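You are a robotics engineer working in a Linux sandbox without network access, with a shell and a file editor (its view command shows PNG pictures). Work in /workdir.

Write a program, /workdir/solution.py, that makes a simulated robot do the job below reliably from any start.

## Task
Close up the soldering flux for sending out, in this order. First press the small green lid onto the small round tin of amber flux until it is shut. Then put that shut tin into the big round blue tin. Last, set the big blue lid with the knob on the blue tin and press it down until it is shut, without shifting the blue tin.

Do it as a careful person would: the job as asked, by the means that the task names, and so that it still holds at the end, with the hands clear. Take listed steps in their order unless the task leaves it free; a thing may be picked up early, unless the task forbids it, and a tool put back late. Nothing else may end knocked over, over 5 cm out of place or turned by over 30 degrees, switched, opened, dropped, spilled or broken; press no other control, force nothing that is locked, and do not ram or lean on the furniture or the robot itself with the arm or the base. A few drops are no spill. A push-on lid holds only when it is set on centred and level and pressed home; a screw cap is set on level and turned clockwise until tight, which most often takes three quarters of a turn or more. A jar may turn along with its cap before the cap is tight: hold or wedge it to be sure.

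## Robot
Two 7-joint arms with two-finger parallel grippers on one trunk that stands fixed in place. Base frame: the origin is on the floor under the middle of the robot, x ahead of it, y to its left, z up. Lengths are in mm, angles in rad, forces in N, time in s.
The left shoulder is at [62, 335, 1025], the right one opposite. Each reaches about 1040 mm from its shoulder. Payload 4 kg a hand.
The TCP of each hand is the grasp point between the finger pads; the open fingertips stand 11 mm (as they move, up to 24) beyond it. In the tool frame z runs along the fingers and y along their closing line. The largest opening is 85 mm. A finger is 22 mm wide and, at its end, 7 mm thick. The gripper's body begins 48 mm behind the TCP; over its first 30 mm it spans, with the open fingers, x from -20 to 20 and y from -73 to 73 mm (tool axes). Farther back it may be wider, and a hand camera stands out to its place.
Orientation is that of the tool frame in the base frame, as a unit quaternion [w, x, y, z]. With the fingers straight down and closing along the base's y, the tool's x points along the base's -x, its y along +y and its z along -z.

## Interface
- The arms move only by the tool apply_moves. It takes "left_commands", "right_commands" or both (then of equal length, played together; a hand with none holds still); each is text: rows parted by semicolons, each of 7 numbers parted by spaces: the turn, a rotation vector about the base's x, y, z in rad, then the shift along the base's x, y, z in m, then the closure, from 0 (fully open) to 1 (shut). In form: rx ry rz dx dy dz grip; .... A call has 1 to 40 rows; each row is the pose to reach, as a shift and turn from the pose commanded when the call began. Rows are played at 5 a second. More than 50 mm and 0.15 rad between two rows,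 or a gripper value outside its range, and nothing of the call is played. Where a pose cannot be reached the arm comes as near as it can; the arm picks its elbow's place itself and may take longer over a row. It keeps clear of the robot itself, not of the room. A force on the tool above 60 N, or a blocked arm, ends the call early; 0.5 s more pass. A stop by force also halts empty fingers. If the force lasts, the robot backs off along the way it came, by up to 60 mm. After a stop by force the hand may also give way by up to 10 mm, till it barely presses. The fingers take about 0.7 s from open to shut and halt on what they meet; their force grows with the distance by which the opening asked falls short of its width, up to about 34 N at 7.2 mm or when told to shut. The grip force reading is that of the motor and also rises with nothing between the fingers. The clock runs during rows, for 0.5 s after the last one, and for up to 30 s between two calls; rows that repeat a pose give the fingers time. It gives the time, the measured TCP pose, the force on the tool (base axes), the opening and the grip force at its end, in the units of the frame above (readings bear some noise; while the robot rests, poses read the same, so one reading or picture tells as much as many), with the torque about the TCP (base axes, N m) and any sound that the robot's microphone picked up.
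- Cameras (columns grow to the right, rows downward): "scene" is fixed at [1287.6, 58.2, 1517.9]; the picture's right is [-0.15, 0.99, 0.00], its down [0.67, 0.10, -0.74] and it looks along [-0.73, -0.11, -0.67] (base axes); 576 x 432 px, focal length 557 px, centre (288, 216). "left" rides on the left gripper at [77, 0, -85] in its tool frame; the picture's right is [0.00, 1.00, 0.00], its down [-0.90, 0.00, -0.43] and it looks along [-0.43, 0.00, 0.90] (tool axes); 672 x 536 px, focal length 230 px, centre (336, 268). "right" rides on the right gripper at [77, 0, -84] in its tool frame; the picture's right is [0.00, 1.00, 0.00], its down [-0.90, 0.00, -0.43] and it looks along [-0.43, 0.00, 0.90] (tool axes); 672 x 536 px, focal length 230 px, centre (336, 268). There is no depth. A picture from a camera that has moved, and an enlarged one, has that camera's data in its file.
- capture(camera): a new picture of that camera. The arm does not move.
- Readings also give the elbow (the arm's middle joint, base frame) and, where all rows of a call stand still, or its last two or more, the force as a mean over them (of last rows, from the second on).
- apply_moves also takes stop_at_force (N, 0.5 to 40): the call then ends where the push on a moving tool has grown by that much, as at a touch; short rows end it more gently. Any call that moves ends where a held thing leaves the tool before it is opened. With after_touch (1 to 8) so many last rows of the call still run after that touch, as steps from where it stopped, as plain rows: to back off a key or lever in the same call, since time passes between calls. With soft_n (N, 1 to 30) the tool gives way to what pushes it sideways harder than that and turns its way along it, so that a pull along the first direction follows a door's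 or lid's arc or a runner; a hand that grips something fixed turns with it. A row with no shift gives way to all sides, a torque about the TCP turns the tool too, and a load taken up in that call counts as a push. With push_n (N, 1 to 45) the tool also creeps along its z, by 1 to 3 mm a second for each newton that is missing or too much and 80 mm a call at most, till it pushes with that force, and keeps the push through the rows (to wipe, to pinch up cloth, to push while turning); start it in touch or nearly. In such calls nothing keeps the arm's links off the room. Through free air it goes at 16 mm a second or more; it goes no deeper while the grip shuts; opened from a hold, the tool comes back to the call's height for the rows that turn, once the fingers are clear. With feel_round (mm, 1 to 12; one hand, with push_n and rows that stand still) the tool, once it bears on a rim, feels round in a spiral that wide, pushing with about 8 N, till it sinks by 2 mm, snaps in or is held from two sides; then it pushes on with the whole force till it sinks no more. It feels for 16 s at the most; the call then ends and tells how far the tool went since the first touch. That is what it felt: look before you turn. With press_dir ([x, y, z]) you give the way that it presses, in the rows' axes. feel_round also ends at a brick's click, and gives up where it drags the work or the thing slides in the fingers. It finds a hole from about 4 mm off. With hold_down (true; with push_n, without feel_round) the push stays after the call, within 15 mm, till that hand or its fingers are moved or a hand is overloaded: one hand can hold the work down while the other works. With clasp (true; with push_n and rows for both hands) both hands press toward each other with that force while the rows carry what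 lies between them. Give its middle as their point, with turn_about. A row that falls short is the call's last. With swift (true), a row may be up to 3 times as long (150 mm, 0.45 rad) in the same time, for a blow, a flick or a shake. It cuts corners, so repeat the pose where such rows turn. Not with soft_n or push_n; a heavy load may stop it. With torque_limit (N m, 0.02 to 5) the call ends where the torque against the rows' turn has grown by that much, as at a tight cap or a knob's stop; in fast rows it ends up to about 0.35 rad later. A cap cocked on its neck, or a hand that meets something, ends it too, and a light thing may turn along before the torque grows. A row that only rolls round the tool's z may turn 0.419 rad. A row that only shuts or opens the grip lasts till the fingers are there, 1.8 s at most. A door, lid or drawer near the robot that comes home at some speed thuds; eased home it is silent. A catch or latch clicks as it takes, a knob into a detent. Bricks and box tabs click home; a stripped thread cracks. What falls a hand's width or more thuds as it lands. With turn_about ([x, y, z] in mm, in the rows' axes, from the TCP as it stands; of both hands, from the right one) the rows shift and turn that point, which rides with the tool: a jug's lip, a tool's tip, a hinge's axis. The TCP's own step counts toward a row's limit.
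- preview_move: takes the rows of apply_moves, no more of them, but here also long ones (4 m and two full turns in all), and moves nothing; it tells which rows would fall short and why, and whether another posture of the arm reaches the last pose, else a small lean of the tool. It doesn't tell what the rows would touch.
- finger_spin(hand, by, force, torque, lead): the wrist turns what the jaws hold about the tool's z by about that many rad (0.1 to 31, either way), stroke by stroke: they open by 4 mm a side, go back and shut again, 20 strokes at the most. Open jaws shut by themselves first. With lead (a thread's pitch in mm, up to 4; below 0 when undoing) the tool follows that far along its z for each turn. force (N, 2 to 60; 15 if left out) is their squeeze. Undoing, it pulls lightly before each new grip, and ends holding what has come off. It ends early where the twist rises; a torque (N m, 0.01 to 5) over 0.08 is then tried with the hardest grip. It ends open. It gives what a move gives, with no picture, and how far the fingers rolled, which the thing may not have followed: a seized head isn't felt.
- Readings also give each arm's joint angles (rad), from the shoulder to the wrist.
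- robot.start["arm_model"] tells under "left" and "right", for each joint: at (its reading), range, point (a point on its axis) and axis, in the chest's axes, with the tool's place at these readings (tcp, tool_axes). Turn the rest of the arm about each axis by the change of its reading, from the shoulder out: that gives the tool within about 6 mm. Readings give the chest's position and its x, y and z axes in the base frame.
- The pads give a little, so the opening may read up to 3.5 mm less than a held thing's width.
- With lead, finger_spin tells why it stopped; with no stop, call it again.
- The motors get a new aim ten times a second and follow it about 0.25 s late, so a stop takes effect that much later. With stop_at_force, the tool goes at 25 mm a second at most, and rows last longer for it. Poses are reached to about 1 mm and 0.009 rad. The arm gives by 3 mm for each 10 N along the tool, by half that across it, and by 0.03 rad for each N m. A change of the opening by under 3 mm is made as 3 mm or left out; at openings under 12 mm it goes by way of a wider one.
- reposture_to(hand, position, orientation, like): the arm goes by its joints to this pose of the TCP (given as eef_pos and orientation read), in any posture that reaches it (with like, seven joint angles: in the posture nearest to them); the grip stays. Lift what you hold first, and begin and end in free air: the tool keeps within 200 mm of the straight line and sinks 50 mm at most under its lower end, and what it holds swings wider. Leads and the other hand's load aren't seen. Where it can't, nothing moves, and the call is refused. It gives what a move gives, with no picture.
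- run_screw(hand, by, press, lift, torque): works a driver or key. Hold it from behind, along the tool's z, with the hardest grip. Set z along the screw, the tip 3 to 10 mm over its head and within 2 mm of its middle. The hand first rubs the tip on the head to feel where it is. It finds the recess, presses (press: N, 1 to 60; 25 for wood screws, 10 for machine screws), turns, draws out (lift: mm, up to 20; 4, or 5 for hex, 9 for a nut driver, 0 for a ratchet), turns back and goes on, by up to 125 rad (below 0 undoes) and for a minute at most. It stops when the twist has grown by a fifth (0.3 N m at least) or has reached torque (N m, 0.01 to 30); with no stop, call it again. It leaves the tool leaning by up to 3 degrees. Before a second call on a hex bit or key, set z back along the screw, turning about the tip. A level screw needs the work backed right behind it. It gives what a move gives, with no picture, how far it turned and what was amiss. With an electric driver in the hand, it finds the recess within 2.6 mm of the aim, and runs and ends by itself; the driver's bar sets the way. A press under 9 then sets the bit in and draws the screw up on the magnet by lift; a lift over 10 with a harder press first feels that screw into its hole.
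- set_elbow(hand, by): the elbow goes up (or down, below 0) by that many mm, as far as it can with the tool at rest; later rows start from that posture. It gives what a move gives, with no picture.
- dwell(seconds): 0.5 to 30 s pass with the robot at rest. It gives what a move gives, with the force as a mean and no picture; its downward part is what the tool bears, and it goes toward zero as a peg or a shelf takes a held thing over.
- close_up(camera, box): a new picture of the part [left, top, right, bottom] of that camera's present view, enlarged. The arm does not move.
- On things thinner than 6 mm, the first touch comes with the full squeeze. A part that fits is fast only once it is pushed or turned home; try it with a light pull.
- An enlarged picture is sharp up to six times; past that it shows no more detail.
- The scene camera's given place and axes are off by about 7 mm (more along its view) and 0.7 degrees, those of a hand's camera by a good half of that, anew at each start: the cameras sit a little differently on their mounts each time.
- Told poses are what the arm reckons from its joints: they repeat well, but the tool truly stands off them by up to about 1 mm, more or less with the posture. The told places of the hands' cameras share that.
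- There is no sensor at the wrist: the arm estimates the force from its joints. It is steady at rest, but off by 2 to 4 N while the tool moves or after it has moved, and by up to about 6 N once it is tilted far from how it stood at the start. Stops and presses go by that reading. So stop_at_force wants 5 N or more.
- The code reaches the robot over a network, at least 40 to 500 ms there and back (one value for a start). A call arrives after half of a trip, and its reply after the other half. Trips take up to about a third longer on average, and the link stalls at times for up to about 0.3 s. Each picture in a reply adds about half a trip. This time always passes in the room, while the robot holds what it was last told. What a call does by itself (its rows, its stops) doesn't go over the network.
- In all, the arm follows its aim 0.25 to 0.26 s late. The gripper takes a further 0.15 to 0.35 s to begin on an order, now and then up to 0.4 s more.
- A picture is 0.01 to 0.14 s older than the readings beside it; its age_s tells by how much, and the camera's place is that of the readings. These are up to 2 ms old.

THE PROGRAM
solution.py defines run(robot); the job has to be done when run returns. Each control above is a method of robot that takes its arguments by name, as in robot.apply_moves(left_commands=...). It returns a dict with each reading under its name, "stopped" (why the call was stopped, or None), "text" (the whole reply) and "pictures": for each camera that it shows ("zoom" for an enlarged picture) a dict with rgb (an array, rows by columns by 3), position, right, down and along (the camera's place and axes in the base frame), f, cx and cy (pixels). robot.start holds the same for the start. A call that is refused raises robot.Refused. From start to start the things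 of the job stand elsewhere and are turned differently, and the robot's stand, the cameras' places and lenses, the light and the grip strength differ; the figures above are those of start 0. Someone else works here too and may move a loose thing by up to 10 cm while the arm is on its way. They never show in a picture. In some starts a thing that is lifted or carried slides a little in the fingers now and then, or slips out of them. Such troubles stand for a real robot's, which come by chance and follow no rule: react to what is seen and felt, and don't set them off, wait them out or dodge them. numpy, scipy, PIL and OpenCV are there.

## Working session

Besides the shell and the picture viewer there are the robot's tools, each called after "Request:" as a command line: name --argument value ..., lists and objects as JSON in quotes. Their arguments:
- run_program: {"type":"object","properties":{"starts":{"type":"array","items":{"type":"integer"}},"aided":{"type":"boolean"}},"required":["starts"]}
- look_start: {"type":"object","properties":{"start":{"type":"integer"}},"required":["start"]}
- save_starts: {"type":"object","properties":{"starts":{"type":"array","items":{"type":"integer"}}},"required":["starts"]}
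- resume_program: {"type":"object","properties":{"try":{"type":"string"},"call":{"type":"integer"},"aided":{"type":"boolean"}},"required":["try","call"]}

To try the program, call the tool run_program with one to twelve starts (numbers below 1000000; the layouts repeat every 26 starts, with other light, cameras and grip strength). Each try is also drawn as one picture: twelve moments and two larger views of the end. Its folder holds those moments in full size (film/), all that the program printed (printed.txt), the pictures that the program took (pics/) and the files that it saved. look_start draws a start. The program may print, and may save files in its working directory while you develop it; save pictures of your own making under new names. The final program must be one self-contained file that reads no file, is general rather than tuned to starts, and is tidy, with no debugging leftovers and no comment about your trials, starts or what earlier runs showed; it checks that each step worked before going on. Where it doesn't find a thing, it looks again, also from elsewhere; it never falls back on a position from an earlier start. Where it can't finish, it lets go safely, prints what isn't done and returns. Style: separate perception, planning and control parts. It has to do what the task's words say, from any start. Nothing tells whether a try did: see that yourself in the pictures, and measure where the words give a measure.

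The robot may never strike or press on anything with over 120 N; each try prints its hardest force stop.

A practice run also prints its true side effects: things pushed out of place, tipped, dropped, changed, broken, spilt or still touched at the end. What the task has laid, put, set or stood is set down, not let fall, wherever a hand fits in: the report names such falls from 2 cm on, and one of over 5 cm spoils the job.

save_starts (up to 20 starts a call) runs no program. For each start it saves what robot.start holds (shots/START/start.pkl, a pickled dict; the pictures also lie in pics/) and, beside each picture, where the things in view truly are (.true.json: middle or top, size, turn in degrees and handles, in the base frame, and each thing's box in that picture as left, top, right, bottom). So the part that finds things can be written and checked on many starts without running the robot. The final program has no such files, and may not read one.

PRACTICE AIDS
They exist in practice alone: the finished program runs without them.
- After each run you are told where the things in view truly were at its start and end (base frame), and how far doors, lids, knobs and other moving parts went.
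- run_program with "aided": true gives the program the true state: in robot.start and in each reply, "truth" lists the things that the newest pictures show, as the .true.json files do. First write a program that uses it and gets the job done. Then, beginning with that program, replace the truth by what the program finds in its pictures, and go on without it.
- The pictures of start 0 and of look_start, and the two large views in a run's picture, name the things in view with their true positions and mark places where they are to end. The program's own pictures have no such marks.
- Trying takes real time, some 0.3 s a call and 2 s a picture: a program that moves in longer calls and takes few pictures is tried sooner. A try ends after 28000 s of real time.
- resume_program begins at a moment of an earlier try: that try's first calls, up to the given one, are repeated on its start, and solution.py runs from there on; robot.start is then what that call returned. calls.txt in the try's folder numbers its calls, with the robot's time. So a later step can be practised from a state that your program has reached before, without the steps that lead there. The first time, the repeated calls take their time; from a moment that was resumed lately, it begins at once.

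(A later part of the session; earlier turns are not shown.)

Request:
run_program --starts '[0,5,6,8,7]' --aided true

```text
start 0: the program ran to its end; ended at 218 s after 100 calls; force stops 0; side effects: none; picture: runs/031_start0/film.png
truly, at the start (base frame, mm): flux tin middle [690.0, -241.0, 769.0], turned 52.0 degrees; spares tin middle [711.0, -64.0, 802.0], turned 17.0 degrees; lid middle [740.0, 250.0, 777.0], turned -90.0 degrees
truly, at the end (base frame, mm): flux tin middle [690.0, -241.0, 769.0], turned 52.0 degrees; spares tin middle [711.0, -64.0, 802.0], turned 17.0 degrees; lid middle [711.0, -64.0, 848.0], turned -3.0 degrees; flux tin lid middle [830.0, -300.0, 764.0], turned -90.0 degrees; six volt battery middle [915.0, 395.0, 813.0], turned -93.0 degrees; torch charging plug middle [688.0, -701.0, 797.0], turned -90.0 degrees; torch slider middle [631.0, -705.0, 792.0], slid to 0.0 (shut 0.0, open 7.0); yellow torch middle [649.0, -705.0, 775.0], turned -90.0 degrees; soldering iron switch middle [649.0, -785.0, 800.0], turned to -12.0 degrees (shut -12.0, open 12.0); black meter lead middle [925.0, 233.0, 763.0]; fan bottom plate middle [1004.0, -464.0, 787.0], turned -68.0 degrees; power strip switch middle [740.0, -785.0, 800.0], turned to 12.0 degrees (shut -12.0, open 12.0); worn power switch button middle [981.0, -578.0, 807.0], slid to -0.0 (shut 0.0, open 3.0); worn power switch middle [989.0, -564.0, 805.0], turned -118.0 degrees; black battery wire middle [1011.0, -439.0, 796.0]
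truly, parts that move: torch slider slides from 0 (shut) to 7 (open) mm: 0 at the start, 0 to 0 on the way, 0 at the end; soldering iron switch turns from -12 (shut) to 12 (open) degrees: -12 at the start, -12 to -12 on the way, -12 at the end; power strip switch turns from -12 (shut) to 12 (open) degrees: 12 at the start, 12 to 12 on the way, 12 at the end; voltmeter dial turns from 0 (shut) to 90 (open) degrees: 0 at the start, 0 to 0 on the way, 0 at the end; new power switch button slides from 0 (shut) to 3 (open) mm: -0 at the start, -0 to -0 on the way, -0 at the end; worn power switch button slides from 0 (shut) to 3 (open) mm: -0 at the start, -0 to -0 on the way, -0 at the end
Setback: dropped at 140.
Setback: the blue lid did not lie flat.
All three steps are done.

start 5: the program ran to its end; ended at 181 s after 93 calls; force stops 0; side effects: none; picture: runs/031_start5/film.png
truly, at the start (base frame, mm): flux tin middle [811.0, -357.0, 769.0], turned -74.0 degrees; spares tin middle [759.0, 33.0, 802.0], turned 96.0 degrees; lid middle [790.0, 300.0, 777.0], turned -90.0 degrees
truly, at the end (base frame, mm): flux tin middle [811.0, -357.0, 769.0], turned -74.0 degrees; spares tin middle [759.0, 33.0, 802.0], turned 96.0 degrees; lid middle [759.0, 33.0, 848.0], turned -109.0 degrees; torch slider middle [681.0, -655.0, 792.0], slid to 0.0 (shut 0.0, open 7.0); torch charging plug middle [738.0, -651.0, 797.0], turned -90.0 degrees; yellow torch middle [699.0, -655.0, 775.0], turned -90.0 degrees; soldering iron switch middle [699.0, -735.0, 800.0], turned to -12.0 degrees (shut -12.0, open 12.0); flux tin lid middle [880.0, -250.0, 764.0], turned -90.0 degrees; power strip switch middle [791.0, -735.0, 800.0], turned to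 12.0 degrees (shut -12.0, open 12.0); soldering iron plug middle [703.0, -808.0, 810.0], turned -90.0 degrees
truly, parts that move: torch slider slides from 0 (shut) to 7 (open) mm: 0 at the start, 0 to 0 on the way, 0 at the end; soldering iron switch turns from -12 (shut) to 12 (open) degrees: -12 at the start, -12 to -12 on the way, -12 at the end; power strip switch turns from -12 (shut) to 12 (open) degrees: 12 at the start, 12 to 12 on the way, 12 at the end; voltmeter dial turns from 0 (shut) to 90 (open) degrees: 0 at the start, 0 to 0 on the way, 0 at the end; new power switch button slides from 0 (shut) to 3 (open) mm: -0 at the start, -0 to -0 on the way, -0 at the end; brass wool slides from 0 (shut) to 11 (open) mm: -0 at the start, -0 to -0 on the way, -0 at the end
Setback: dropped at 110.
Setback: the blue lid did not lie flat.
All three steps are done.

start 6: the program ran to its end; ended at 214 s after 99 calls; force stops 0; side effects: none; picture: runs/031_start6/film.png
truly, at the start (base frame, mm): flux tin middle [677.0, -160.0, 769.0], turned -24.0 degrees; spares tin middle [686.0, 69.0, 802.0], turned -80.0 degrees; lid middle [740.0, 300.0, 777.0], turned -90.0 degrees
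truly, at the end (base frame, mm): flux tin middle [677.0, -160.0, 769.0], turned -24.0 degrees; spares tin middle [686.0, 68.0, 802.0], turned -80.0 degrees; lid middle [686.0, 68.0, 848.0], turned -56.0 degrees; torch charging plug middle [688.0, -651.0, 797.0], turned -90.0 degrees; torch slider middle [631.0, -655.0, 792.0], slid to 0.0 (shut 0.0, open 7.0); yellow torch middle [649.0, -655.0, 775.0], turned -90.0 degrees; six volt battery middle [915.0, 445.0, 813.0], turned -93.0 degrees; flux tin lid middle [830.0, -250.0, 764.0], turned -90.0 degrees; soldering iron switch middle [649.0, -735.0, 800.0], turned to -12.0 degrees (shut -12.0, open 12.0); power strip switch middle [740.0, -735.0, 800.0], turned to 12.0 degrees (shut -12.0, open 12.0); black meter lead middle [925.0, 283.0, 763.0]; worn power switch button middle [981.0, -528.0, 807.0], slid to -0.0 (shut 0.0, open 3.0); fan bottom plate middle [1004.0, -414.0, 787.0], turned -68.0 degrees; worn power switch middle [989.0, -514.0, 805.0], turned -118.0 degrees; soldering iron plug middle [653.0, -808.0, 810.0], turned -90.0 degrees; power strip cord middle [845.0, -735.0, 790.0]
truly, parts that move: torch slider slides from 0 (shut) to 7 (open) mm: 0 at the start, 0 to 0 on the way, 0 at the end; soldering iron switch turns from -12 (shut) to 12 (open) degrees: -12 at the start, -12 to -12 on the way, -12 at the end; power strip switch turns from -12 (shut) to 12 (open) degrees: 12 at the start, 12 to 12 on the way, 12 at the end; voltmeter dial turns from 0 (shut) to 90 (open) degrees: 0 at the start, 0 to 0 on the way, 0 at the end; brass wool slides from 0 (shut) to 11 (open) mm: -0 at the start, -0 to -0 on the way, -0 at the end; new power switch button slides from 0 (shut) to 3 (open) mm: -0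 at the start, -0 to -0 on the way, -0 at the end; worn power switch button slides from 0 (shut) to 3 (open) mm: -0 at the start, -0 to -0 on the way, -0 at the end
Setback: dropped at 80.
Setback: the blue lid did not lie flat.
All three steps are done.

start 8: the program ran to its end; ended at 135 s after 74 calls; force stops 0; side effects: none; picture: runs/031_start8/film.png
truly, at the start (base frame, mm): flux tin middle [757.0, -270.0, 769.0], turned 134.0 degrees; spares tin middle [733.0, 2.0, 802.0], turned -5.0 degrees; lid middle [790.0, 300.0, 777.0], turned -90.0 degrees
truly, at the end (base frame, mm): flux tin middle [757.0, -270.0, 769.0], turned 134.0 degrees; spares tin middle [733.0, 2.0, 802.0], turned -5.0 degrees; lid middle [770.0, 297.0, 777.0], turned -84.0 degrees; torch slider middle [681.0, -655.0, 792.0], slid to 0.0 (shut 0.0, open 7.0); torch charging plug middle [738.0, -651.0, 797.0], turned -90.0 degrees; yellow torch middle [699.0, -655.0, 775.0], turned -90.0 degrees; soldering iron switch middle [699.0, -735.0, 800.0], turned to -12.0 degrees (shut -12.0, open 12.0); flux tin lid middle [880.0, -250.0, 764.0], turned -90.0 degrees; six volt battery middle [965.0, 445.0, 813.0], turned -93.0 degrees; power strip switch middle [790.0, -735.0, 800.0], turned to 12.0 degrees (shut -12.0, open 12.0); soldering iron plug middle [703.0, -808.0, 810.0], turned -90.0 degrees
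truly, parts that move: torch slider slides from 0 (shut) to 7 (open) mm: 0 at the start, 0 to 0 on the way, 0 at the end; soldering iron switch turns from -12 (shut) to 12 (open) degrees: -12 at the start, -12 to -12 on the way, -12 at the end; power strip switch turns from -12 (shut) to 12 (open) degrees: 12 at the start, 12 to 12 on the way, 12 at the end; voltmeter dial turns from 0 (shut) to 90 (open) degrees: 0 at the start, 0 to 0 on the way, 0 at the end; new power switch button slides from 0 (shut) to 3 (open) mm: -0 at the start, -0 to -0 on the way, -0 at the end
Setback: the left hand was stopped on its way (stopped in row 8 (left hand): the held thing left the tool; the commanded pose is now the measured one).
Setback: the left hand was stopped on its way (stopped in row 7 (left hand): the held thing left the tool; the commanded pose is now the measured one).
Setback: the left hand was stopped on its way (stopped in row 8 (left hand): the held thing left the tool; the commanded pose is now the measured one).
Not done: shutting the blue tin.

start 7: the program ran to its end; ended at 163 s after 76 calls; force stops 0; side effects: none; picture: runs/031_start7/film.png
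truly, at the start (base frame, mm): flux tin middle [597.0, -197.0, 769.0], turned 21.0 degrees; spares tin middle [693.0, -10.0, 802.0], turned 179.0 degrees; lid middle [690.0, 350.0, 777.0], turned -90.0 degrees
truly, at the end (base frame, mm): flux tin middle [597.0, -197.0, 769.0], turned 21.0 degrees; spares tin middle [693.0, -10.0, 802.0], turned 179.0 degrees; lid middle [693.0, -10.0, 848.0], turned -121.0 degrees; torch charging plug middle [638.0, -601.0, 797.0], turned -90.0 degrees; torch slider middle [581.0, -605.0, 792.0], slid to 0.0 (shut 0.0, open 7.0); yellow torch middle [599.0, -605.0, 775.0], turned -90.0 degrees; six volt battery middle [865.0, 495.0, 813.0], turned -93.0 degrees; soldering iron switch middle [599.0, -685.0, 800.0], turned to -12.0 degrees (shut -12.0, open 12.0); power strip switch middle [690.0, -685.0, 800.0], turned to 12.0 degrees (shut -12.0, open 12.0); black meter lead middle [875.0, 333.0, 763.0]; flux tin lid middle [780.0, -200.0, 764.0], turned -90.0 degrees; worn power switch button middle [931.0, -478.0, 807.0], slid to -0.0 (shut 0.0, open 3.0); worn power switch middle [939.0, -464.0, 805.0], turned -118.0 degrees; power strip cord middle [795.0, -685.0, 790.0]; charger lead middle [865.0, -611.0, 778.0]; fan bottom plate middle [954.0, -364.0, 787.0], turned -68.0 degrees
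truly, parts that move: voltmeter dial turns from 0 (shut) to 90 (open) degrees: 0 at the start, 0 to 0 on the way, 0 at the end; torch slider slides from 0 (shut) to 7 (open) mm: 0 at the start, 0 to 0 on the way, 0 at the end; soldering iron switch turns from -12 (shut) to 12 (open) degrees: -12 at the start, -12 to -12 on the way, -12 at the end; power strip switch turns from -12 (shut) to 12 (open) degrees: 12 at the start, 12 to 12 on the way, 12 at the end; new power switch button slides from 0 (shut) to 3 (open) mm: -0 at the start, -0 to -0 on the way, -0 at the end; worn power switch button slides from 0 (shut) to 3 (open) mm: -0 at the start, -0 to -0 on the way, -0 at the end
Setback: the left hand was stopped on its way (stopped in row 11 (left hand): the held thing left the tool; the commanded pose is now the measured one).
All three steps are done.
```

```bash
cd /workdir && cat dev/build.sh && dev/build.sh final && wc -l solution.py && awk 'length>100' solution.py | wc -l && python3 -c "import ast;ast.parse(open('solution.py').read())" && sed -n 1,420p solution.py
```

```text
#!/bin/bash
cd /workdir; cat src/[a-e]_*.py > solution.py
if [ "$1" != final ]; then cat dev/hook.py >> solution.py; fi
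python3 -c "import ast;ast.parse(open('solution.py').read())" && wc -l solution.py
1203 solution.py
1203 solution.py
0
"""Shut the flux tin, put it into the blue tin, and shut the blue tin.

The right hand handles the small things, the left hand the big lid. Each hand leans
so that its camera looks straight down and its arm reaches far. Every thing is round:
it is located by fitting a circle to its edge in an enlarged hand-camera picture.

The parts: perception (pictures to sightings), planning (hand poses with reach and
room), control (moves, touches and presses of one arm), and the job built on them.

Lengths are in mm, forces in N, angles in rad, places in the robot's base frame.
"""
from contextlib import suppress
from dataclasses import dataclass
from functools import partial

import cv2
import numpy as np
from scipy.optimize import least_squares
from scipy.spatial.transform import Rotation

UP = np.array([0.0, 0.0, 1.0])
BENCH = 760.0                                  # height of the bench top
WORKSPACE = ((480.0, 1000.0), (-620.0, 620.0))  # x and y range that the hands can serve


@dataclass(frozen=True)
class Shape:
    """A round thing, and the circular edge by which it is seen from above."""
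    name: str
    radius: float
    height: float
    edge_radius: float
    edge_height: float
    channel: tuple      # weights of R, G and B in which the edge stands out
    is_tin: bool        # stands level, and its edge is a bright line, not a coloured face's border
    support: float      # share of the edge that must be seen to believe in the thing


SMALL_LID = Shape("green lid", 29.0, 8.0, 28.9, 5.3, (-0.5, 1.0, -0.5), False, 0.55)
FLUX_TIN = Shape("flux tin", 27.0, 18.0, 26.5, 18.0, (0.0, 0.3, 0.7), True, 0.6)
BIG_LID = Shape("blue lid", 101.0, 34.0, 100.3, 14.0, (-0.7, -0.3, 1.0), False, 0.45)
BLUE_TIN = Shape("blue tin", 98.0, 85.0, 97.7, 85.0, (0.4, 0.4, 0.2), True, 0.4)

SMALL_SEAT = 13.0       # height of a lid's underside above the bench, once it lies on its tin
BIG_SEAT = 72.0
BLUE_TIN_FLOOR = 3.0
BIG_LID_FACE = 18.0     # height of the big lid's face around the knob
KNOB_MIDDLE = 29.0      # height of the knob's widest part
KNOB_WIDTH = 22.0


def unit(vector):
    return vector / np.linalg.norm(vector)


def apart(a, b):
    """Horizontal distance of two points."""
    return float(np.hypot(a[0] - b[0], a[1] - b[1]))


def at_height(point, z):
    return np.array([point[0], point[1], z], float)


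# ------------------------------------------------------------------ perception

@dataclass
class Sighting:
    """Where a thing is: the middle of its underside, and its axis."""
    foot: np.ndarray
    axis: np.ndarray
    support: float = 0.0    # share of its edge that was seen

    @property
    def tilt(self):
        return float(np.arccos(np.clip(self.axis[2], -1.0, 1.0)))

    def lies_at(self, level):
        return abs(self.foot[2] - level) < 5.0 and self.tilt < 0.06


class View:
    """A picture with its camera's geometry; mount corrects the camera's told pose."""

    def __init__(self, picture, mount=np.zeros(6)):
        told = np.stack([picture["right"], picture["down"], picture["along"]], axis=1)
        self.rgb = picture["rgb"]
        self.axes = told @ Rotation.from_rotvec(mount[:3]).as_matrix()
        self.origin = picture["position"] + told @ mount[3:]
        self.focal = picture["f"]
        self.centre = np.array([picture["cx"], picture["cy"]])
        self.size = np.array(self.rgb.shape[1::-1])

    def project(self, points):
        local = (points - self.origin) @ self.axes
        return self.centre + self.focal * local[..., :2] / np.maximum(local[..., 2:], 1.0)

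    def on_plane(self, pixels, point, normal=UP):
        rays = np.c_[(pixels - self.centre) / self.focal, np.ones(len(pixels))] @ self.axes.T
        return self.origin + rays * ((point - self.origin) @ normal / (rays @ normal))[:, None]

    def sees(self, points):
        pixels = self.project(points)
        return np.all((pixels > 1) & (pixels < self.size - 1), axis=-1)

    def pixel_size(self, point):
        return max(float((point - self.origin) @ self.axes[:, 2]), 1.0) / self.focal

    def colours(self, points):
        """RGB values at a two-dimensional array of points."""
        pixels = np.clip(self.project(points) - 0.5, -1, 4000).astype(np.float32)
        return cv2.remap(self.rgb.astype(np.float32), pixels[..., 0], pixels[..., 1],
                         cv2.INTER_LINEAR, borderMode=cv2.BORDER_REPLICATE)


def level_grid(x_range, y_range, z, step):
    x, y = np.meshgrid(np.arange(*x_range, step), np.arange(*y_range, step), indexing="ij")
    return np.stack([x, y, np.full(x.shape, z)], axis=-1)


def spokes(axis, count):
    """Unit vectors all round an axis."""
    first = unit(np.cross([0.0, 1.0, 0.0], axis))
    angles = np.linspace(0, 2 * np.pi, count, endpoint=False)[:, None]
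    return np.cos(angles) * first + np.sin(angles) * np.cross(axis, first)


def bench_texture(view, grid):
    """The bench's fine pattern as seen from straight above, with shading removed."""
    grey = view.colours(grid).mean(axis=-1)
    detail = cv2.GaussianBlur(grey, (0, 0), 1.0) - cv2.GaussianBlur(grey, (0, 0), 5.0)
    detail /= np.sqrt(cv2.GaussianBlur(detail ** 2, (0, 0), 8.0)) + 0.5
    return np.clip(128 + 45 * detail * view.sees(grid), 0, 255).astype(np.uint8)


def matching_spots(first, second, limit):
    """Pairs of (row, column) at which two textures agree, up to limit cells apart."""
    window = (25, 25)
    corners = cv2.goodFeaturesToTrack(first, 500, 0.05, 12, blockSize=9)
    if corners is None:
        return np.zeros((0, 2, 2))
    tracked, _, _ = cv2.calcOpticalFlowPyrLK(first, second, corners, None,
                                             winSize=window, maxLevel=2)
    pairs = []
    for a, b in zip(corners[:, 0].tolist(), tracked[:, 0].tolist()):
        if apart(a, b) < limit:
            patches = cv2.getRectSubPix(first, window, a), cv2.getRectSubPix(second, window, b)
            if cv2.matchTemplate(*patches, cv2.TM_CCOEFF_NORMED)[0, 0] > 0.75:
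                pairs.append((a[::-1], b[::-1]))
    return np.array(pairs).reshape(-1, 2, 2)


def calibrate_mount(pictures):
    """How a hand camera truly sits (turn, shift), from views of the bench; None if unsure."""
    mount = np.zeros(6)
    x, y, _ = np.mean([picture["position"] for picture in pictures], axis=0)
    grid = level_grid((x - 250, x + 250), (y - 350, y + 350), BENCH, 1.0)
    for limit in (25.0, 3.0):
        views = [View(picture, mount) for picture in pictures]
        textures = [bench_texture(view, grid) for view in views]
        matches = []
        for j in range(len(views)):
            for i in range(j):
                cells = matching_spots(textures[i], textures[j], limit)
                spots = grid[0, 0] + np.pad(cells, ((0, 0), (0, 0), (0, 1)))
                matches.append((i, j, views[i].project(spots[:, 0]), views[j].project(spots[:, 1])))
        if sum(len(match[2]) for match in matches) < 100:
            return None

        def misfit(trial):
            tried = [View(picture, trial) for picture in pictures]
            return np.concatenate([tried[j].project(tried[i].on_plane(a, BENCH * UP)) - b
                                   for i, j, a, b in matches]).ravel()

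        for scale in (1.5, 0.25):
            mount = least_squares(misfit, mount, loss="cauchy", f_scale=scale,
                                  x_scale=[0.01] * 3 + [1.0] * 3).x
    plausible = np.linalg.norm(mount[:3]) < 0.05 and np.linalg.norm(mount[3:]) < 20
    return mount if plausible and np.median(np.abs(misfit(mount))) < 0.5 else None


def has_its_colour(view, shape, foot):
    """Whether the inside of a circle is coloured like that thing."""
    shares = np.linspace(0.25, 0.92, 8)[:, None, None]
    points = foot + shape.edge_height * UP + shape.edge_radius * shares * spokes(UP, 36)
    red, green, blue = view.colours(points)[view.sees(points)].T + 10
    if len(red) < 80:
        return False
    greenish = np.mean((green > 1.15 * red) & (green > 1.1 * blue))
    bluish = np.mean((blue > 1.4 * red) & (blue > 1.15 * green))
    amber = np.mean((red > 1.08 * green) & (green > 1.08 * blue) & (red > 1.3 * blue))
    glaring = np.mean((red > 225) & (red >= blue - 3))
    return {SMALL_LID: greenish > 0.3,
            FLUX_TIN: amber > 0.3 or (amber + glaring > 0.6 and greenish < 0.1),
            BIG_LID: bluish > 0.35,
            BLUE_TIN: bluish < 0.5}[shape]


def candidates(view, shape, level, region=WORKSPACE):
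    """Likely feet of a thing that stands on that level, best first."""
    step = min(shape.radius / 20, 2.0)
    pad = shape.edge_radius + 3 * step
    grid = level_grid(*[(low - pad, high + pad) for low, high in region],
                      level + shape.edge_height, step / 2)
    image = cv2.GaussianBlur(view.colours(grid), (0, 0), 1.0)
    slope = cv2.Sobel(image, -1, 0, 1) + 1j * cv2.Sobel(image, -1, 1, 0)
    direction = (slope ** 2).sum(axis=-1) / ((np.abs(slope) ** 2).sum(axis=-1) + 2500)
    direction *= view.sees(grid)
    span = np.arange(-int(2 * pad / step), int(2 * pad / step) + 1) * step / 2
    offset = span[:, None] + 1j * span[None, :]
    ring = np.exp(-0.5 * ((np.abs(offset) - shape.edge_radius) / (0.7 * step)) ** 2)
    kernel = ring * np.exp(2j * np.angle(offset)) / ring.sum()
    score = sum(cv2.filter2D(part(direction).astype(np.float32), -1, part(kernel),
                             borderType=cv2.BORDER_CONSTANT) for part in (np.real, np.imag))
    for k, (low, high) in enumerate(region):
        score[(grid[..., k] < low) | (grid[..., k] > high)] = 0
    peaks = np.argwhere((score > 0.12) & (score == cv2.dilate(score, np.ones((15, 15)))))
    peaks = sorted(map(tuple, peaks), key=lambda cell: -score[cell])[:30]
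    found = [Sighting(at_height(grid[cell], level), UP, float(score[cell])) for cell in peaks]
    return [sighting for sighting in found if has_its_colour(view, shape, sighting.foot)]


def hints(view, shape, levels):
    """Rough places of a thing in a view from afar, likeliest first."""
    found = [hint for level in levels for hint in candidates(view, shape, level)[:2]]
    return sorted(found, key=lambda hint: -hint.support)[:3]


def edge_pixels(view, shape, middle, axis, width, count):
    """The clearest edge point on each spoke, within that width of the expected circle."""
    step = view.pixel_size(middle) / 2
    reach = int(width / step) + 2
    radii = shape.edge_radius + step * np.arange(-reach - 12, reach + 13)
    outward = spokes(axis, count)
    points = middle + outward[:, None] * radii[:, None]
    profile = view.colours(points) @ np.float32(shape.channel)
    profile = cv2.GaussianBlur(profile, (9, 3), sigmaX=1.5, sigmaY=0.7)
    if shape.is_tin:
        gap = int(np.clip(0.9 / step, 4, 10))
        inner, outer = np.roll(profile, gap, axis=1), np.roll(profile, -gap, axis=1)
        response = profile - (inner + outer) / 2
        strength = profile - np.maximum(inner, outer)
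    else:
        response = strength = np.roll(profile, 3, axis=1) - np.roll(profile, -3, axis=1)
    rows = np.arange(count)
    best = 12 + np.argmax(np.where(strength > 5, response, 0)[:, 12:-12], axis=1)
    before, peak, after = (response[rows, best + k] for k in (-1, 0, 1))
    good = (strength[rows, best] > 5) & (peak >= before) & (peak > after)
    good &= view.sees(points[rows, best])
    shift = 0.5 * (before - after)[good] / (before - 2 * peak + after)[good]
    return view.project(middle + outward[good] * (radii[best[good]] + step * shift)[:, None])


def fit_edge(view, shape, guess, free):
    """Refine a sighting by the thing's edge: its place (free = 3), or its tilt too (5)."""
    count, width = 240, 4.0
    middle, axis = guess.foot + shape.edge_height * guess.axis, guess.axis
    values = np.r_[middle, axis[:2] / axis[2]]
    pixel = view.pixel_size(middle)
    tolerance = 0.12 + 0.6 * pixel

    def circle(trial):
        full = np.r_[trial, values[len(trial):]]
        return full[:3], unit(np.r_[full[3:], 1.0])

    def misfit(trial):
        centre, normal = circle(trial)
        radial = view.on_plane(pixels, centre, normal) - centre
        return np.linalg.norm(radial, axis=1) - shape.edge_radius

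    for band in (width, width / 2, max(width / 4, 3 * pixel)):
        pixels = edge_pixels(view, shape, *circle(values), band, count)
        if len(pixels) < count / 8:
            return Sighting(guess.foot, guess.axis, 0.0)
        for scale in (band / 3, tolerance):
            values[:free] = least_squares(misfit, values[:free], loss="cauchy", f_scale=scale,
                                          x_scale=[1, 1, 3, 0.1, 0.1][:free], max_nfev=40).x
    middle, axis = circle(values)
    support = np.sum(np.abs(misfit(values)) < 1.5 * tolerance) / count
    return Sighting(middle - shape.edge_height * axis, axis, float(support))


def measure(view, shape, guess):
    """Fit a thing's edge: level, unless a tilted circle suits the picture clearly better."""
    if shape is BIG_LID and guess.tilt > 0.1:
        return fit_edge(view, shape, guess, free=5)
    level = fit_edge(view, shape, Sighting(guess.foot, UP), free=3)
    if shape.is_tin:
        return level
    start = level if level.support > 0.3 else guess
    tilted = fit_edge(view, shape, start, free=5)
    margin = 0.08 if shape is SMALL_LID else 0.0
    clearly = tilted.tilt * shape.radius > 1.0 and tilted.support >= level.support + margin
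    return tilted if clearly else level


def mirrored(view, shape, sighting):
    """The other pose in which a thing's edge looks just the same."""
    middle = sighting.foot + shape.edge_height * sighting.axis - view.origin
    across = shape.edge_radius * unit(middle - (middle @ sighting.axis) * sighting.axis)
    flip = Rotation.from_rotvec(np.pi * unit(unit(middle + across) + unit(middle - across)))
    axis = flip.apply(sighting.axis)
    foot = view.origin + flip.apply(middle) - shape.edge_height * axis
    return Sighting(foot, axis, sighting.support)


def knob_contrast(view, sighting):
    """How much less blue the place of the big lid's knob is than the face round it."""
    radii = np.array([3.0, 7.0, 16.0, 20.0])[:, None, None]
    colours = view.colours(sighting.foot + KNOB_MIDDLE * sighting.axis
                           + radii * spokes(sighting.axis, 24))
    blueness = np.median(colours[..., 2] - colours[..., 0], axis=1)
    return blueness[2:].mean() - blueness[:2].mean()


def find(view, shape, levels, region):
    """The best-supported sighting of a thing near one of these levels, or None."""
    options = [option for level in levels for option in candidates(view, shape, level, region)[:3]]
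    fits = [measure(view, shape, option) for option in options]
    fits = [fit for fit in fits
            if fit.support > shape.support and min(levels) - 20 < fit.foot[2] < max(levels) + 20]
    best = max(fits, key=lambda fit: fit.support, default=None)
    if best and shape is BIG_LID and not (best.lies_at(BENCH) or best.lies_at(BENCH + BIG_SEAT)):
        return max(best, mirrored(view, shape, best), key=lambda fit: knob_contrast(view, fit))
    return best


class Camera:
    """Takes the pictures of one camera and finds things in them."""

    def __init__(self, link, name):
        self.link, self.name = link, name
        self.mount = np.zeros(6)

    def picture(self):
        return self.link.call("capture", camera=self.name)["pictures"][self.name]

    def view(self):
        return View(self.picture(), self.mount)

    def enlarged(self, view, shape, sighting):
        """A new picture of the part of the view that holds the thing."""
        rim = sighting.foot + shape.edge_height * UP + (shape.radius + 10) * spokes(UP, 24)
        pixels = np.clip(view.project(rim), 0, view.size)
        low, high = pixels.min(axis=0), pixels.max(axis=0)
        half = view.size / 2 * max(np.max((high - low) / view.size), 1 / 6)
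        middle = np.clip((low + high) / 2, half, view.size - half)
        box = [int(round(value)) for value in (*(middle - half), *(middle + half))]
        reply = self.link.call("close_up", camera=self.name, box=box)
        return View(reply["pictures"]["zoom"], self.mount)

    def sharpen(self, view, shape, sighting):
        """Measure a thing again in an enlarged picture; None if its edge isn't there."""
        fit = measure(self.enlarged(view, shape, sighting), shape, sighting)
        return fit if fit.support > shape.support else None


def region_round(point, span):
    """The part of the workspace within a span of a point."""
    return [(max(low, value - span), min(high, value + span))
            for (low, high), value in zip(WORKSPACE, point)]


# -------------------------------------------------------------------- planning

LEAN = np.radians(25)           # of the hand, at which its camera looks straight down
CAMERA_AHEAD = 34.0             # of the TCP, at that lean
SAFE_HEIGHT = BENCH + 160.0     # a TCP this high passes over the shut blue tin


def ahead(heading):
    return np.array([np.cos(heading), np.sin(heading), 0.0])


def orientation(heading, lean=LEAN):
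    """Fingers down and leaning toward the heading, closing across it, camera in front."""
    z = np.sin(lean) * ahead(heading) - np.cos(lean) * UP
    x = np.cos(lean) * ahead(heading) + np.sin(lean) * UP
    return Rotation.from_matrix(np.stack([x, np.cross(z, x), z], axis=1))


# The first is preferred; the others reach farther or need less room.
POSTURES = [orientation(0.0, LEAN + np.radians(more)) for more in (0, 6, 12, -8, -16, -25)]


def heading_of(rotation):
    across = rotation.apply([0.0, 1.0, 0.0])
    return float(np.arctan2(across[0], -across[1]))


def levelled(rotation, axis):
    """The nearest orientation in which an axis of the tool frame points straight up."""
    told = rotation.apply(axis)
    across = np.cross(told, UP)
    angle = np.arctan2(np.linalg.norm(across), told[2])
    return Rotation.from_rotvec(across / np.sinc(angle / np.pi)) * rotation


def finger_length(opening):
    """How far the fingertips stand beyond the TCP; they swing out as they close."""
    return np.sqrt(57.5 ** 2 - (opening / 2 - 5.5) ** 2) - 33.0


def fingertip(rotation, opening):
    """From the TCP to the middle between the lowest edges of the leaning fingers."""
    return rotation.apply([-11.0, 0.0, finger_length(opening)])


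def hand_points(opening):
    """Points that fill the hand's outline, in the tool frame."""
    pad = opening / 2
    boxes = [((-11, 11), (pad, pad + 8), (0, finger_length(opening))),      # fingertip
             ((-12, 12), (pad, pad + 16), (-20, 0)),                        # finger
             ((-20, 20), (15, min(pad + 30, 73)), (-48, -20)),              # links
             ((-20, 20), (0, 73), (-80, -48)),                              # knuckles
             ((-42, 42), (0, 18), (-190, -78)),                             # round body
             ((-32, 32), (18, 33), (-190, -78)),
             ((-18, 18), (33, 45), (-190, -78)),
             ((42, 97), (0, 22), (-115, -72))]                              # camera
    half = np.vstack([np.stack(np.meshgrid(*[np.linspace(a, b, int((b - a) / 9) + 2)
```

```bash
cd /workdir && sed -n 420,800p solution.py
```

```text
    half = np.vstack([np.stack(np.meshgrid(*[np.linspace(a, b, int((b - a) / 9) + 2)
                                             for a, b in box]), axis=-1).reshape(-1, 3)
                      for box in boxes])
    return np.vstack([half, half * [1, -1, 1]])


def clearance(points, obstacles):
    """Least distance from points to the obstacles, a {shape: sighting}; the blue tin is hollow."""
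    least = np.inf
    for shape, sighting in obstacles.items():
        beside = np.linalg.norm(points[:, :2] - sighting.foot[:2], axis=1) - shape.radius
        beside = np.abs(beside) if shape is BLUE_TIN else np.maximum(beside, 0)
        above = np.maximum(points[:, 2] - sighting.foot[2] - shape.height, 0)
        least = min(least, np.hypot(beside, above).min())
    return least


class Reach:
    """What one arm can reach, from the robot's model of it."""

    def __init__(self, start, side):
        model = start["arm_model"][side]
        _, shoulder, _, elbow, _, wrist, _ = np.array(model["point"])
        self.shoulder = shoulder + start["chest position"]
        self.length = np.linalg.norm(elbow - shoulder) + np.linalg.norm(wrist - elbow)
        self.hand = np.linalg.norm(model["tcp"] - wrist)
        # The way round the vertical that takes the last joint away from its nearer end.
        self.roll_sense = -np.sign(model["axis"][6][2] * model["at"][6])

    def outward(self, point):
        return float(np.arctan2(point[1] - self.shoulder[1], point[0] - self.shoulder[0]))

    def spare(self, tcp, rotation):
        wrist = tcp - rotation.apply([0.0, 0.0, self.hand])
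        return self.length - np.linalg.norm(wrist - self.shoulder)

    def drawn_in(self, tcp, rotation, spare):
        """The place, drawn level toward the shoulder till the arm has that much to spare."""
        inward = -ahead(self.outward(tcp))
        for distance in np.arange(0.0, 500.0, 2.0):
            if self.spare(tcp + distance * inward, rotation) >= spare:
                break
        return tcp + distance * inward

    def choose(self, stops, opening, obstacles, postures, wish=None):
        """The orientation with room and reach to spare at all stops; None if there is none.

        It is one of the postures, turned about the vertical; stops(rotation) gives the TCP
        places that the hand takes with it.
        """
        outline = hand_points(opening)
        outward = self.outward(stops(postures[0])[0])
        best, least = None, np.inf
        for rank, posture in enumerate(postures):
            for heading in outward + np.radians(np.arange(-100, 101, 5)):
                rotation = Rotation.from_rotvec(heading * UP) * posture
                places, turned = stops(rotation), rotation.apply(outline)
                spare = min(self.spare(place, rotation) for place in places)
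                room = min(clearance(place + turned, obstacles) for place in places)
                off = heading - outward if wish is None else 3 * np.sin(heading - wish)
                cost = (rank + off ** 2 + (max(20 - spare, 0) / 8) ** 2
                        + (max(22 - room, 0) / 8) ** 2)
                if spare > 3 and room > 3 and cost < least:
                    best, least = rotation, cost
        return best


def uncovering(spot, rotation, known):
    """The shortest shift of the held small lid, back or sideways, that lets the camera see a spot.

    The lid stays over what is surely bench: no nearer its front edge than a known thing stands.
    """
    front = min(seen.foot[0] - shape.radius for shape, seen in known.items())
    room = max(spot[0] - front - SMALL_LID.radius, 0.1)
    forward = ahead(heading_of(rotation))
    shifts = [85 * np.sin(angle) * np.cross(UP, forward) - 45 * np.cos(angle) * forward
              for angle in np.radians(np.arange(-90, 91, 10))]
    return min((shift for shift in shifts if shift[0] > -room), key=np.linalg.norm)


def way_is_clear(start, goal, opening, load, obstacles):
    """Whether the hand and its load (points in the tool frame) pass on the straight way."""
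    (p0, r0), (p1, r1) = start, goal
    outline = np.vstack([hand_points(opening), load])
    turn = (r1 * r0.inv()).as_rotvec()
    return all(clearance(p0 + share * (p1 - p0)
                         + (Rotation.from_rotvec(share * turn) * r0).apply(outline), obstacles) > 6
               for share in np.linspace(0, 1, 25))


# --------------------------------------------------------------------- control

FULL_OPENING = 85.0
TOUCH_FORCE = 6.0
PRESS_FORCES = (10, 17, 24, 31, 38, 45)
PRESS_SLANT = 0.3   # the loaded arm gives way forward by this share of its give in height


class Setback(Exception):
    """A step went wrong; a fresh look and another attempt may mend it."""


class NoRoom(Setback):
    """The hand does not fit where it has to go."""


class NotFound(Setback):
    """A thing is not to be seen from any place."""


class Link:
    """Calls the robot, keeps its newest readings, and listens for lids that snap on or pop off."""

    def __init__(self, robot):
        self.robot = robot
        self.start = self.readings = robot.start
        self.snapped = False

    def call(self, control, **arguments):
        try:
            reply = getattr(self.robot, control)(**arguments)
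        except self.robot.Refused as refusal:
            raise Setback(f"{control} was refused ({refusal})") from refusal
        if control == "apply_moves":
            self.readings = reply
        for line in reply["text"].splitlines():
            if line.startswith("heard") and ("snap" in line or "pop" in line):
                self.snapped = line.rfind("snap") > line.rfind("pop")
        return reply


class Arm:
    """Moves one hand, and keeps track of the pose that it was last told to take."""

    def __init__(self, link, side):
        self.link, self.side = link, side
        self.reach = Reach(link.start, side)
        self.asked_opening = FULL_OPENING
        self.aim, self.aim_rotation = self.position, self.rotation

    def reading(self, name):
        return self.link.readings[f"{self.side}_{name}"]

    @property
    def position(self):
        return np.array(self.reading("eef_pos"), float)

    @property
    def rotation(self):
        w, x, y, z = self.reading("orientation")
        return Rotation.from_quat([x, y, z, w])

    @property
    def force(self):
        return np.array(self.reading("contact_force"), float)

    @property
    def opening(self):
        return float(self.reading("gripper_width"))

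    def play(self, shares, shift=np.zeros(3), turn=np.zeros(3), **options):
        """Play one row for each share of a shift and turn; returns why it stopped, or None."""
        closure = 1 - self.asked_opening / FULL_OPENING
        rows = ";".join(" ".join(f"{value:.5f}" for value in (*share * turn, *share * shift / 1000,
                                                              closure)) for share in shares)
        reply = self.link.call("apply_moves", **{f"{self.side}_commands": rows}, **options)
        self.aim = self.aim + shares[-1] * shift
        self.aim_rotation = Rotation.from_rotvec(shares[-1] * turn) * self.aim_rotation
        if reply["stopped"] or "out of reach" in reply["text"]:
            self.forget_aim()
            return reply["stopped"] or "out of reach"
        return None

    def forget_aim(self):
        self.aim, self.aim_rotation = self.position, self.rotation

    def move(self, place, rotation=None, pace=30.0):
        """Go straight to a pose through free air, easing in and out; pace is in mm a row."""
        shift = place - self.aim
        turn = np.zeros(3) if rotation is None else (rotation * self.aim_rotation.inv()).as_rotvec()
        steps = max(np.linalg.norm(shift) / pace, np.linalg.norm(turn) / (0.004 * pace))
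        count = int(np.ceil(np.pi / 2 * steps)) + 1
        if count > 39:
            halfway = Rotation.from_rotvec(turn / 2) * self.aim_rotation
            self.move(self.aim + shift / 2, halfway, pace)
            self.move(place, rotation, pace)
            return
        shares = (1 - np.cos(np.pi * np.minimum(np.arange(1, count + 2) / count, 1))) / 2
        stop = self.play(shares, shift, turn)
        if stop:
            raise Setback(f"the {self.side} hand was stopped on its way ({stop})")

    def rise_to(self, z, pace=30.0):
        if self.aim[2] < z - 1:
            place = self.reach.drawn_in(at_height(self.aim, z), self.aim_rotation, 3.0)
            self.move(place, pace=pace)

    def set_opening(self, opening):
        if opening != self.asked_opening:
            self.asked_opening = opening
            self.play([0.0] * 5)

    def lower_until_touch(self, z, pace=2.5):
        """Sink toward a height; returns whether something was touched on the way."""
        start, rotation = self.aim, self.aim_rotation
        drop = start[2] - z
        count = int(np.clip(np.ceil(drop / pace), 2, 37))
        shares = np.minimum(np.arange(1, count + 3) / count, 1)
        stop = self.play(shares, -drop * UP, stop_at_force=TOUCH_FORCE)
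        if stop and "force on the tool changed" not in stop:
            raise Setback(f"the {self.side} hand was stopped on its way down ({stop})")
        if stop:
            self.aim, self.aim_rotation = at_height(start, self.position[2]), rotation
        return bool(stop)

    def line_up(self, point, target):
        """Sink till a point of the tool frame is at the target, more finely than one move does.

        The arm ignores shifts under a millimetre, so each correction rides on a step down.
        """
        def error():
            return target - self.position - self.rotation.apply(point)

        for attempt in range(3):
            if attempt:
                self.move(self.aim + 5 * UP, pace=4.0)
            for gap in (2.5, 0.0):
                self.move(self.aim + error() * [0.7, 0.7, 1.0] + gap * UP, pace=4.0)
            if np.hypot(*error()[:2]) < 0.3:
                break

    def press(self, enough):
        """From a touch, press straight down harder and harder till enough(force), then ease off.

        Sideways force is steered away at each stage, so that the work is not shifted.
        """
        direction = unit(-UP - PRESS_SLANT * ahead(heading_of(self.rotation)))
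        options = {"press_dir": direction.round(4).tolist()}
        ramp = np.minimum(np.arange(1, 8) / 3, 1)
        idle = self.force

        def push(force):
            sideways = np.clip(0.3 * (self.force - idle), -2.5, 2.5) * [1, 1, 0]
            return self.play(ramp, sideways, push_n=force, **options)

        for force in PRESS_FORCES:
            if push(force) or enough(force):
                break
        push(2)
        self.forget_aim()


# ------------------------------------------------------------------------- job

ATTEMPTS = 20           # at each step,
SEARCHES = 3            # of which so many may end with a thing not found
SMALL_OPENING = 69.0    # of the fingers round the small lid
KNOB_OPENING = 46.0
STEEP = np.radians(12)  # a lid that is found so tilted is laid flat and taken anew,
ASKEW = np.radians(4)   # and so is one that turns this far in the fingers
HOOK_DIP = np.radians(9)
LEVELS = {SMALL_LID: (BENCH, BENCH + SMALL_SEAT), FLUX_TIN: (BENCH,), BLUE_TIN: (BENCH,),
          BIG_LID: (BENCH, BENCH + 35, BENCH + 55, BENCH + BIG_SEAT, BENCH + 85)}


@dataclass
class Load:
    """A lid in the hand: its foot and axis in the tool frame."""
    shape: Shape
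    foot: np.ndarray
    axis: np.ndarray
    below: float = 0.0      # how far what hangs under it (the shut tin) reaches down

    @property
    def headroom(self):
        """The room to keep under it, in case it slides or turns in the fingers."""
        return 18.0 + 0.16 * self.shape.radius

    def outline(self):
        return self.foot - self.below * self.axis + self.shape.radius * spokes(self.axis, 48)


class Worker:
    """One arm's skills: looking for things, taking them, setting them on and pressing them."""

    def __init__(self, link, side, known):
        self.link = link
        self.arm = Arm(link, side)
        self.camera = Camera(link, side)
        self.scene = Camera(link, "scene")
        self.known = known      # the newest sighting of each thing, shared by both arms
        self.calibrated = False
        self.load = None
        self.free_spot = None   # where a load can be set down again

    # ---- moving about

    def obstacles(self, *ignored):
        return {shape: seen for shape, seen in self.known.items() if shape not in ignored}

    def home(self):
        return np.array([620.0, 1.25 * self.arm.reach.shoulder[1], BENCH + 250])

    def get_ready(self):
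        """Roll the hand round so that its camera is in front, ahead of its own shoulder."""
        arm = self.arm
        halfway = heading_of(arm.rotation) + arm.reach.roll_sense * np.pi / 2
        arm.move((arm.aim + self.home()) / 2, orientation(halfway, LEAN / 2))
        arm.move(self.home(), orientation(0.0))

    def withdraw(self):
        self.arm.rise_to(SAFE_HEIGHT)
        self.arm.move(self.home(), orientation(0.0))

    def go_over(self, place, rotation):
        """Go to a pose or over it, at the least height at which the way is clear."""
        arm = self.arm
        load = self.load.outline() if self.load else np.zeros((0, 3))
        for z in np.arange(max(arm.aim[2], place[2]), BENCH + 300, 8.0):
            if way_is_clear((at_height(arm.aim, z), arm.aim_rotation),
                            (at_height(place, z), rotation), arm.opening, load, self.known):
                arm.rise_to(z, self.pace())
                break
        arm.move(at_height(place, max(arm.aim[2], place[2])), rotation, self.pace())

    def travel(self, place, rotation):
        self.go_over(place, rotation)
        if self.arm.aim[2] > place[2] + 1:
            self.arm.move(place, pace=self.pace())

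    def pace(self):
        return 18.0 if self.load else 30.0

    def hover(self, point, z):
        """Bring the camera over a point, or as near as the arm reaches."""
        reach = self.arm.reach
        heading = reach.outward(point)
        rotation = orientation(heading)
        place = at_height(point - CAMERA_AHEAD * ahead(heading), z)
        self.arm.rise_to(SAFE_HEIGHT)
        self.arm.move(reach.drawn_in(place, rotation, 15.0), rotation)

    # ---- looking

    def calibrate(self, point):
        """Find how the hand's camera sits, from views of the bench round a point."""
        arm = self.arm
        heading = arm.reach.outward(point)
        place = arm.reach.drawn_in(at_height(point, BENCH + 180), orientation(heading), 74.0)
        pictures = []
        for side in (1, -1):
            for across, roll in ((50, 1.0), (50, 0.0), (-50, 0.0), (-50, -1.0)):
                shifted = place + side * across * np.cross(UP, ahead(heading))
                arm.move(shifted, orientation(heading) * Rotation.from_rotvec([0, 0, side * roll]))
                pictures.append(self.camera.picture())
            mount = calibrate_mount(pictures)
            if mount is not None:
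                self.camera.mount, self.calibrated = mount, True
                return
        raise Setback(f"the {arm.side} camera could not be calibrated")

    def look(self, shape, near=None, span=250.0):
        """Look for a thing from where the hand is; None if it is not seen."""
        view = self.camera.view()
        region = region_round(view.origin if near is None else near, span)
        sighting = find(view, shape, LEVELS[shape], region)
        sighting = sighting and self.camera.sharpen(view, shape, sighting)
        if sighting:
            self.known[shape] = sighting
        if shape is not BLUE_TIN and BLUE_TIN in self.known:
            tin = find(view, BLUE_TIN, (BENCH,), region_round(self.known[BLUE_TIN].foot, 130))
            if tin and apart(tin.foot, self.known[BLUE_TIN].foot) > 6:
                self.known[BLUE_TIN] = tin
        return sighting

    def glimpse(self, shape):
        """Roughly where a tin has gone that is no longer in its place."""
        for hint in hints(self.scene.view(), shape, LEVELS[shape]):
            if apart(hint.foot, self.known[shape].foot) < 140:
                self.known[shape] = hint
                return
```

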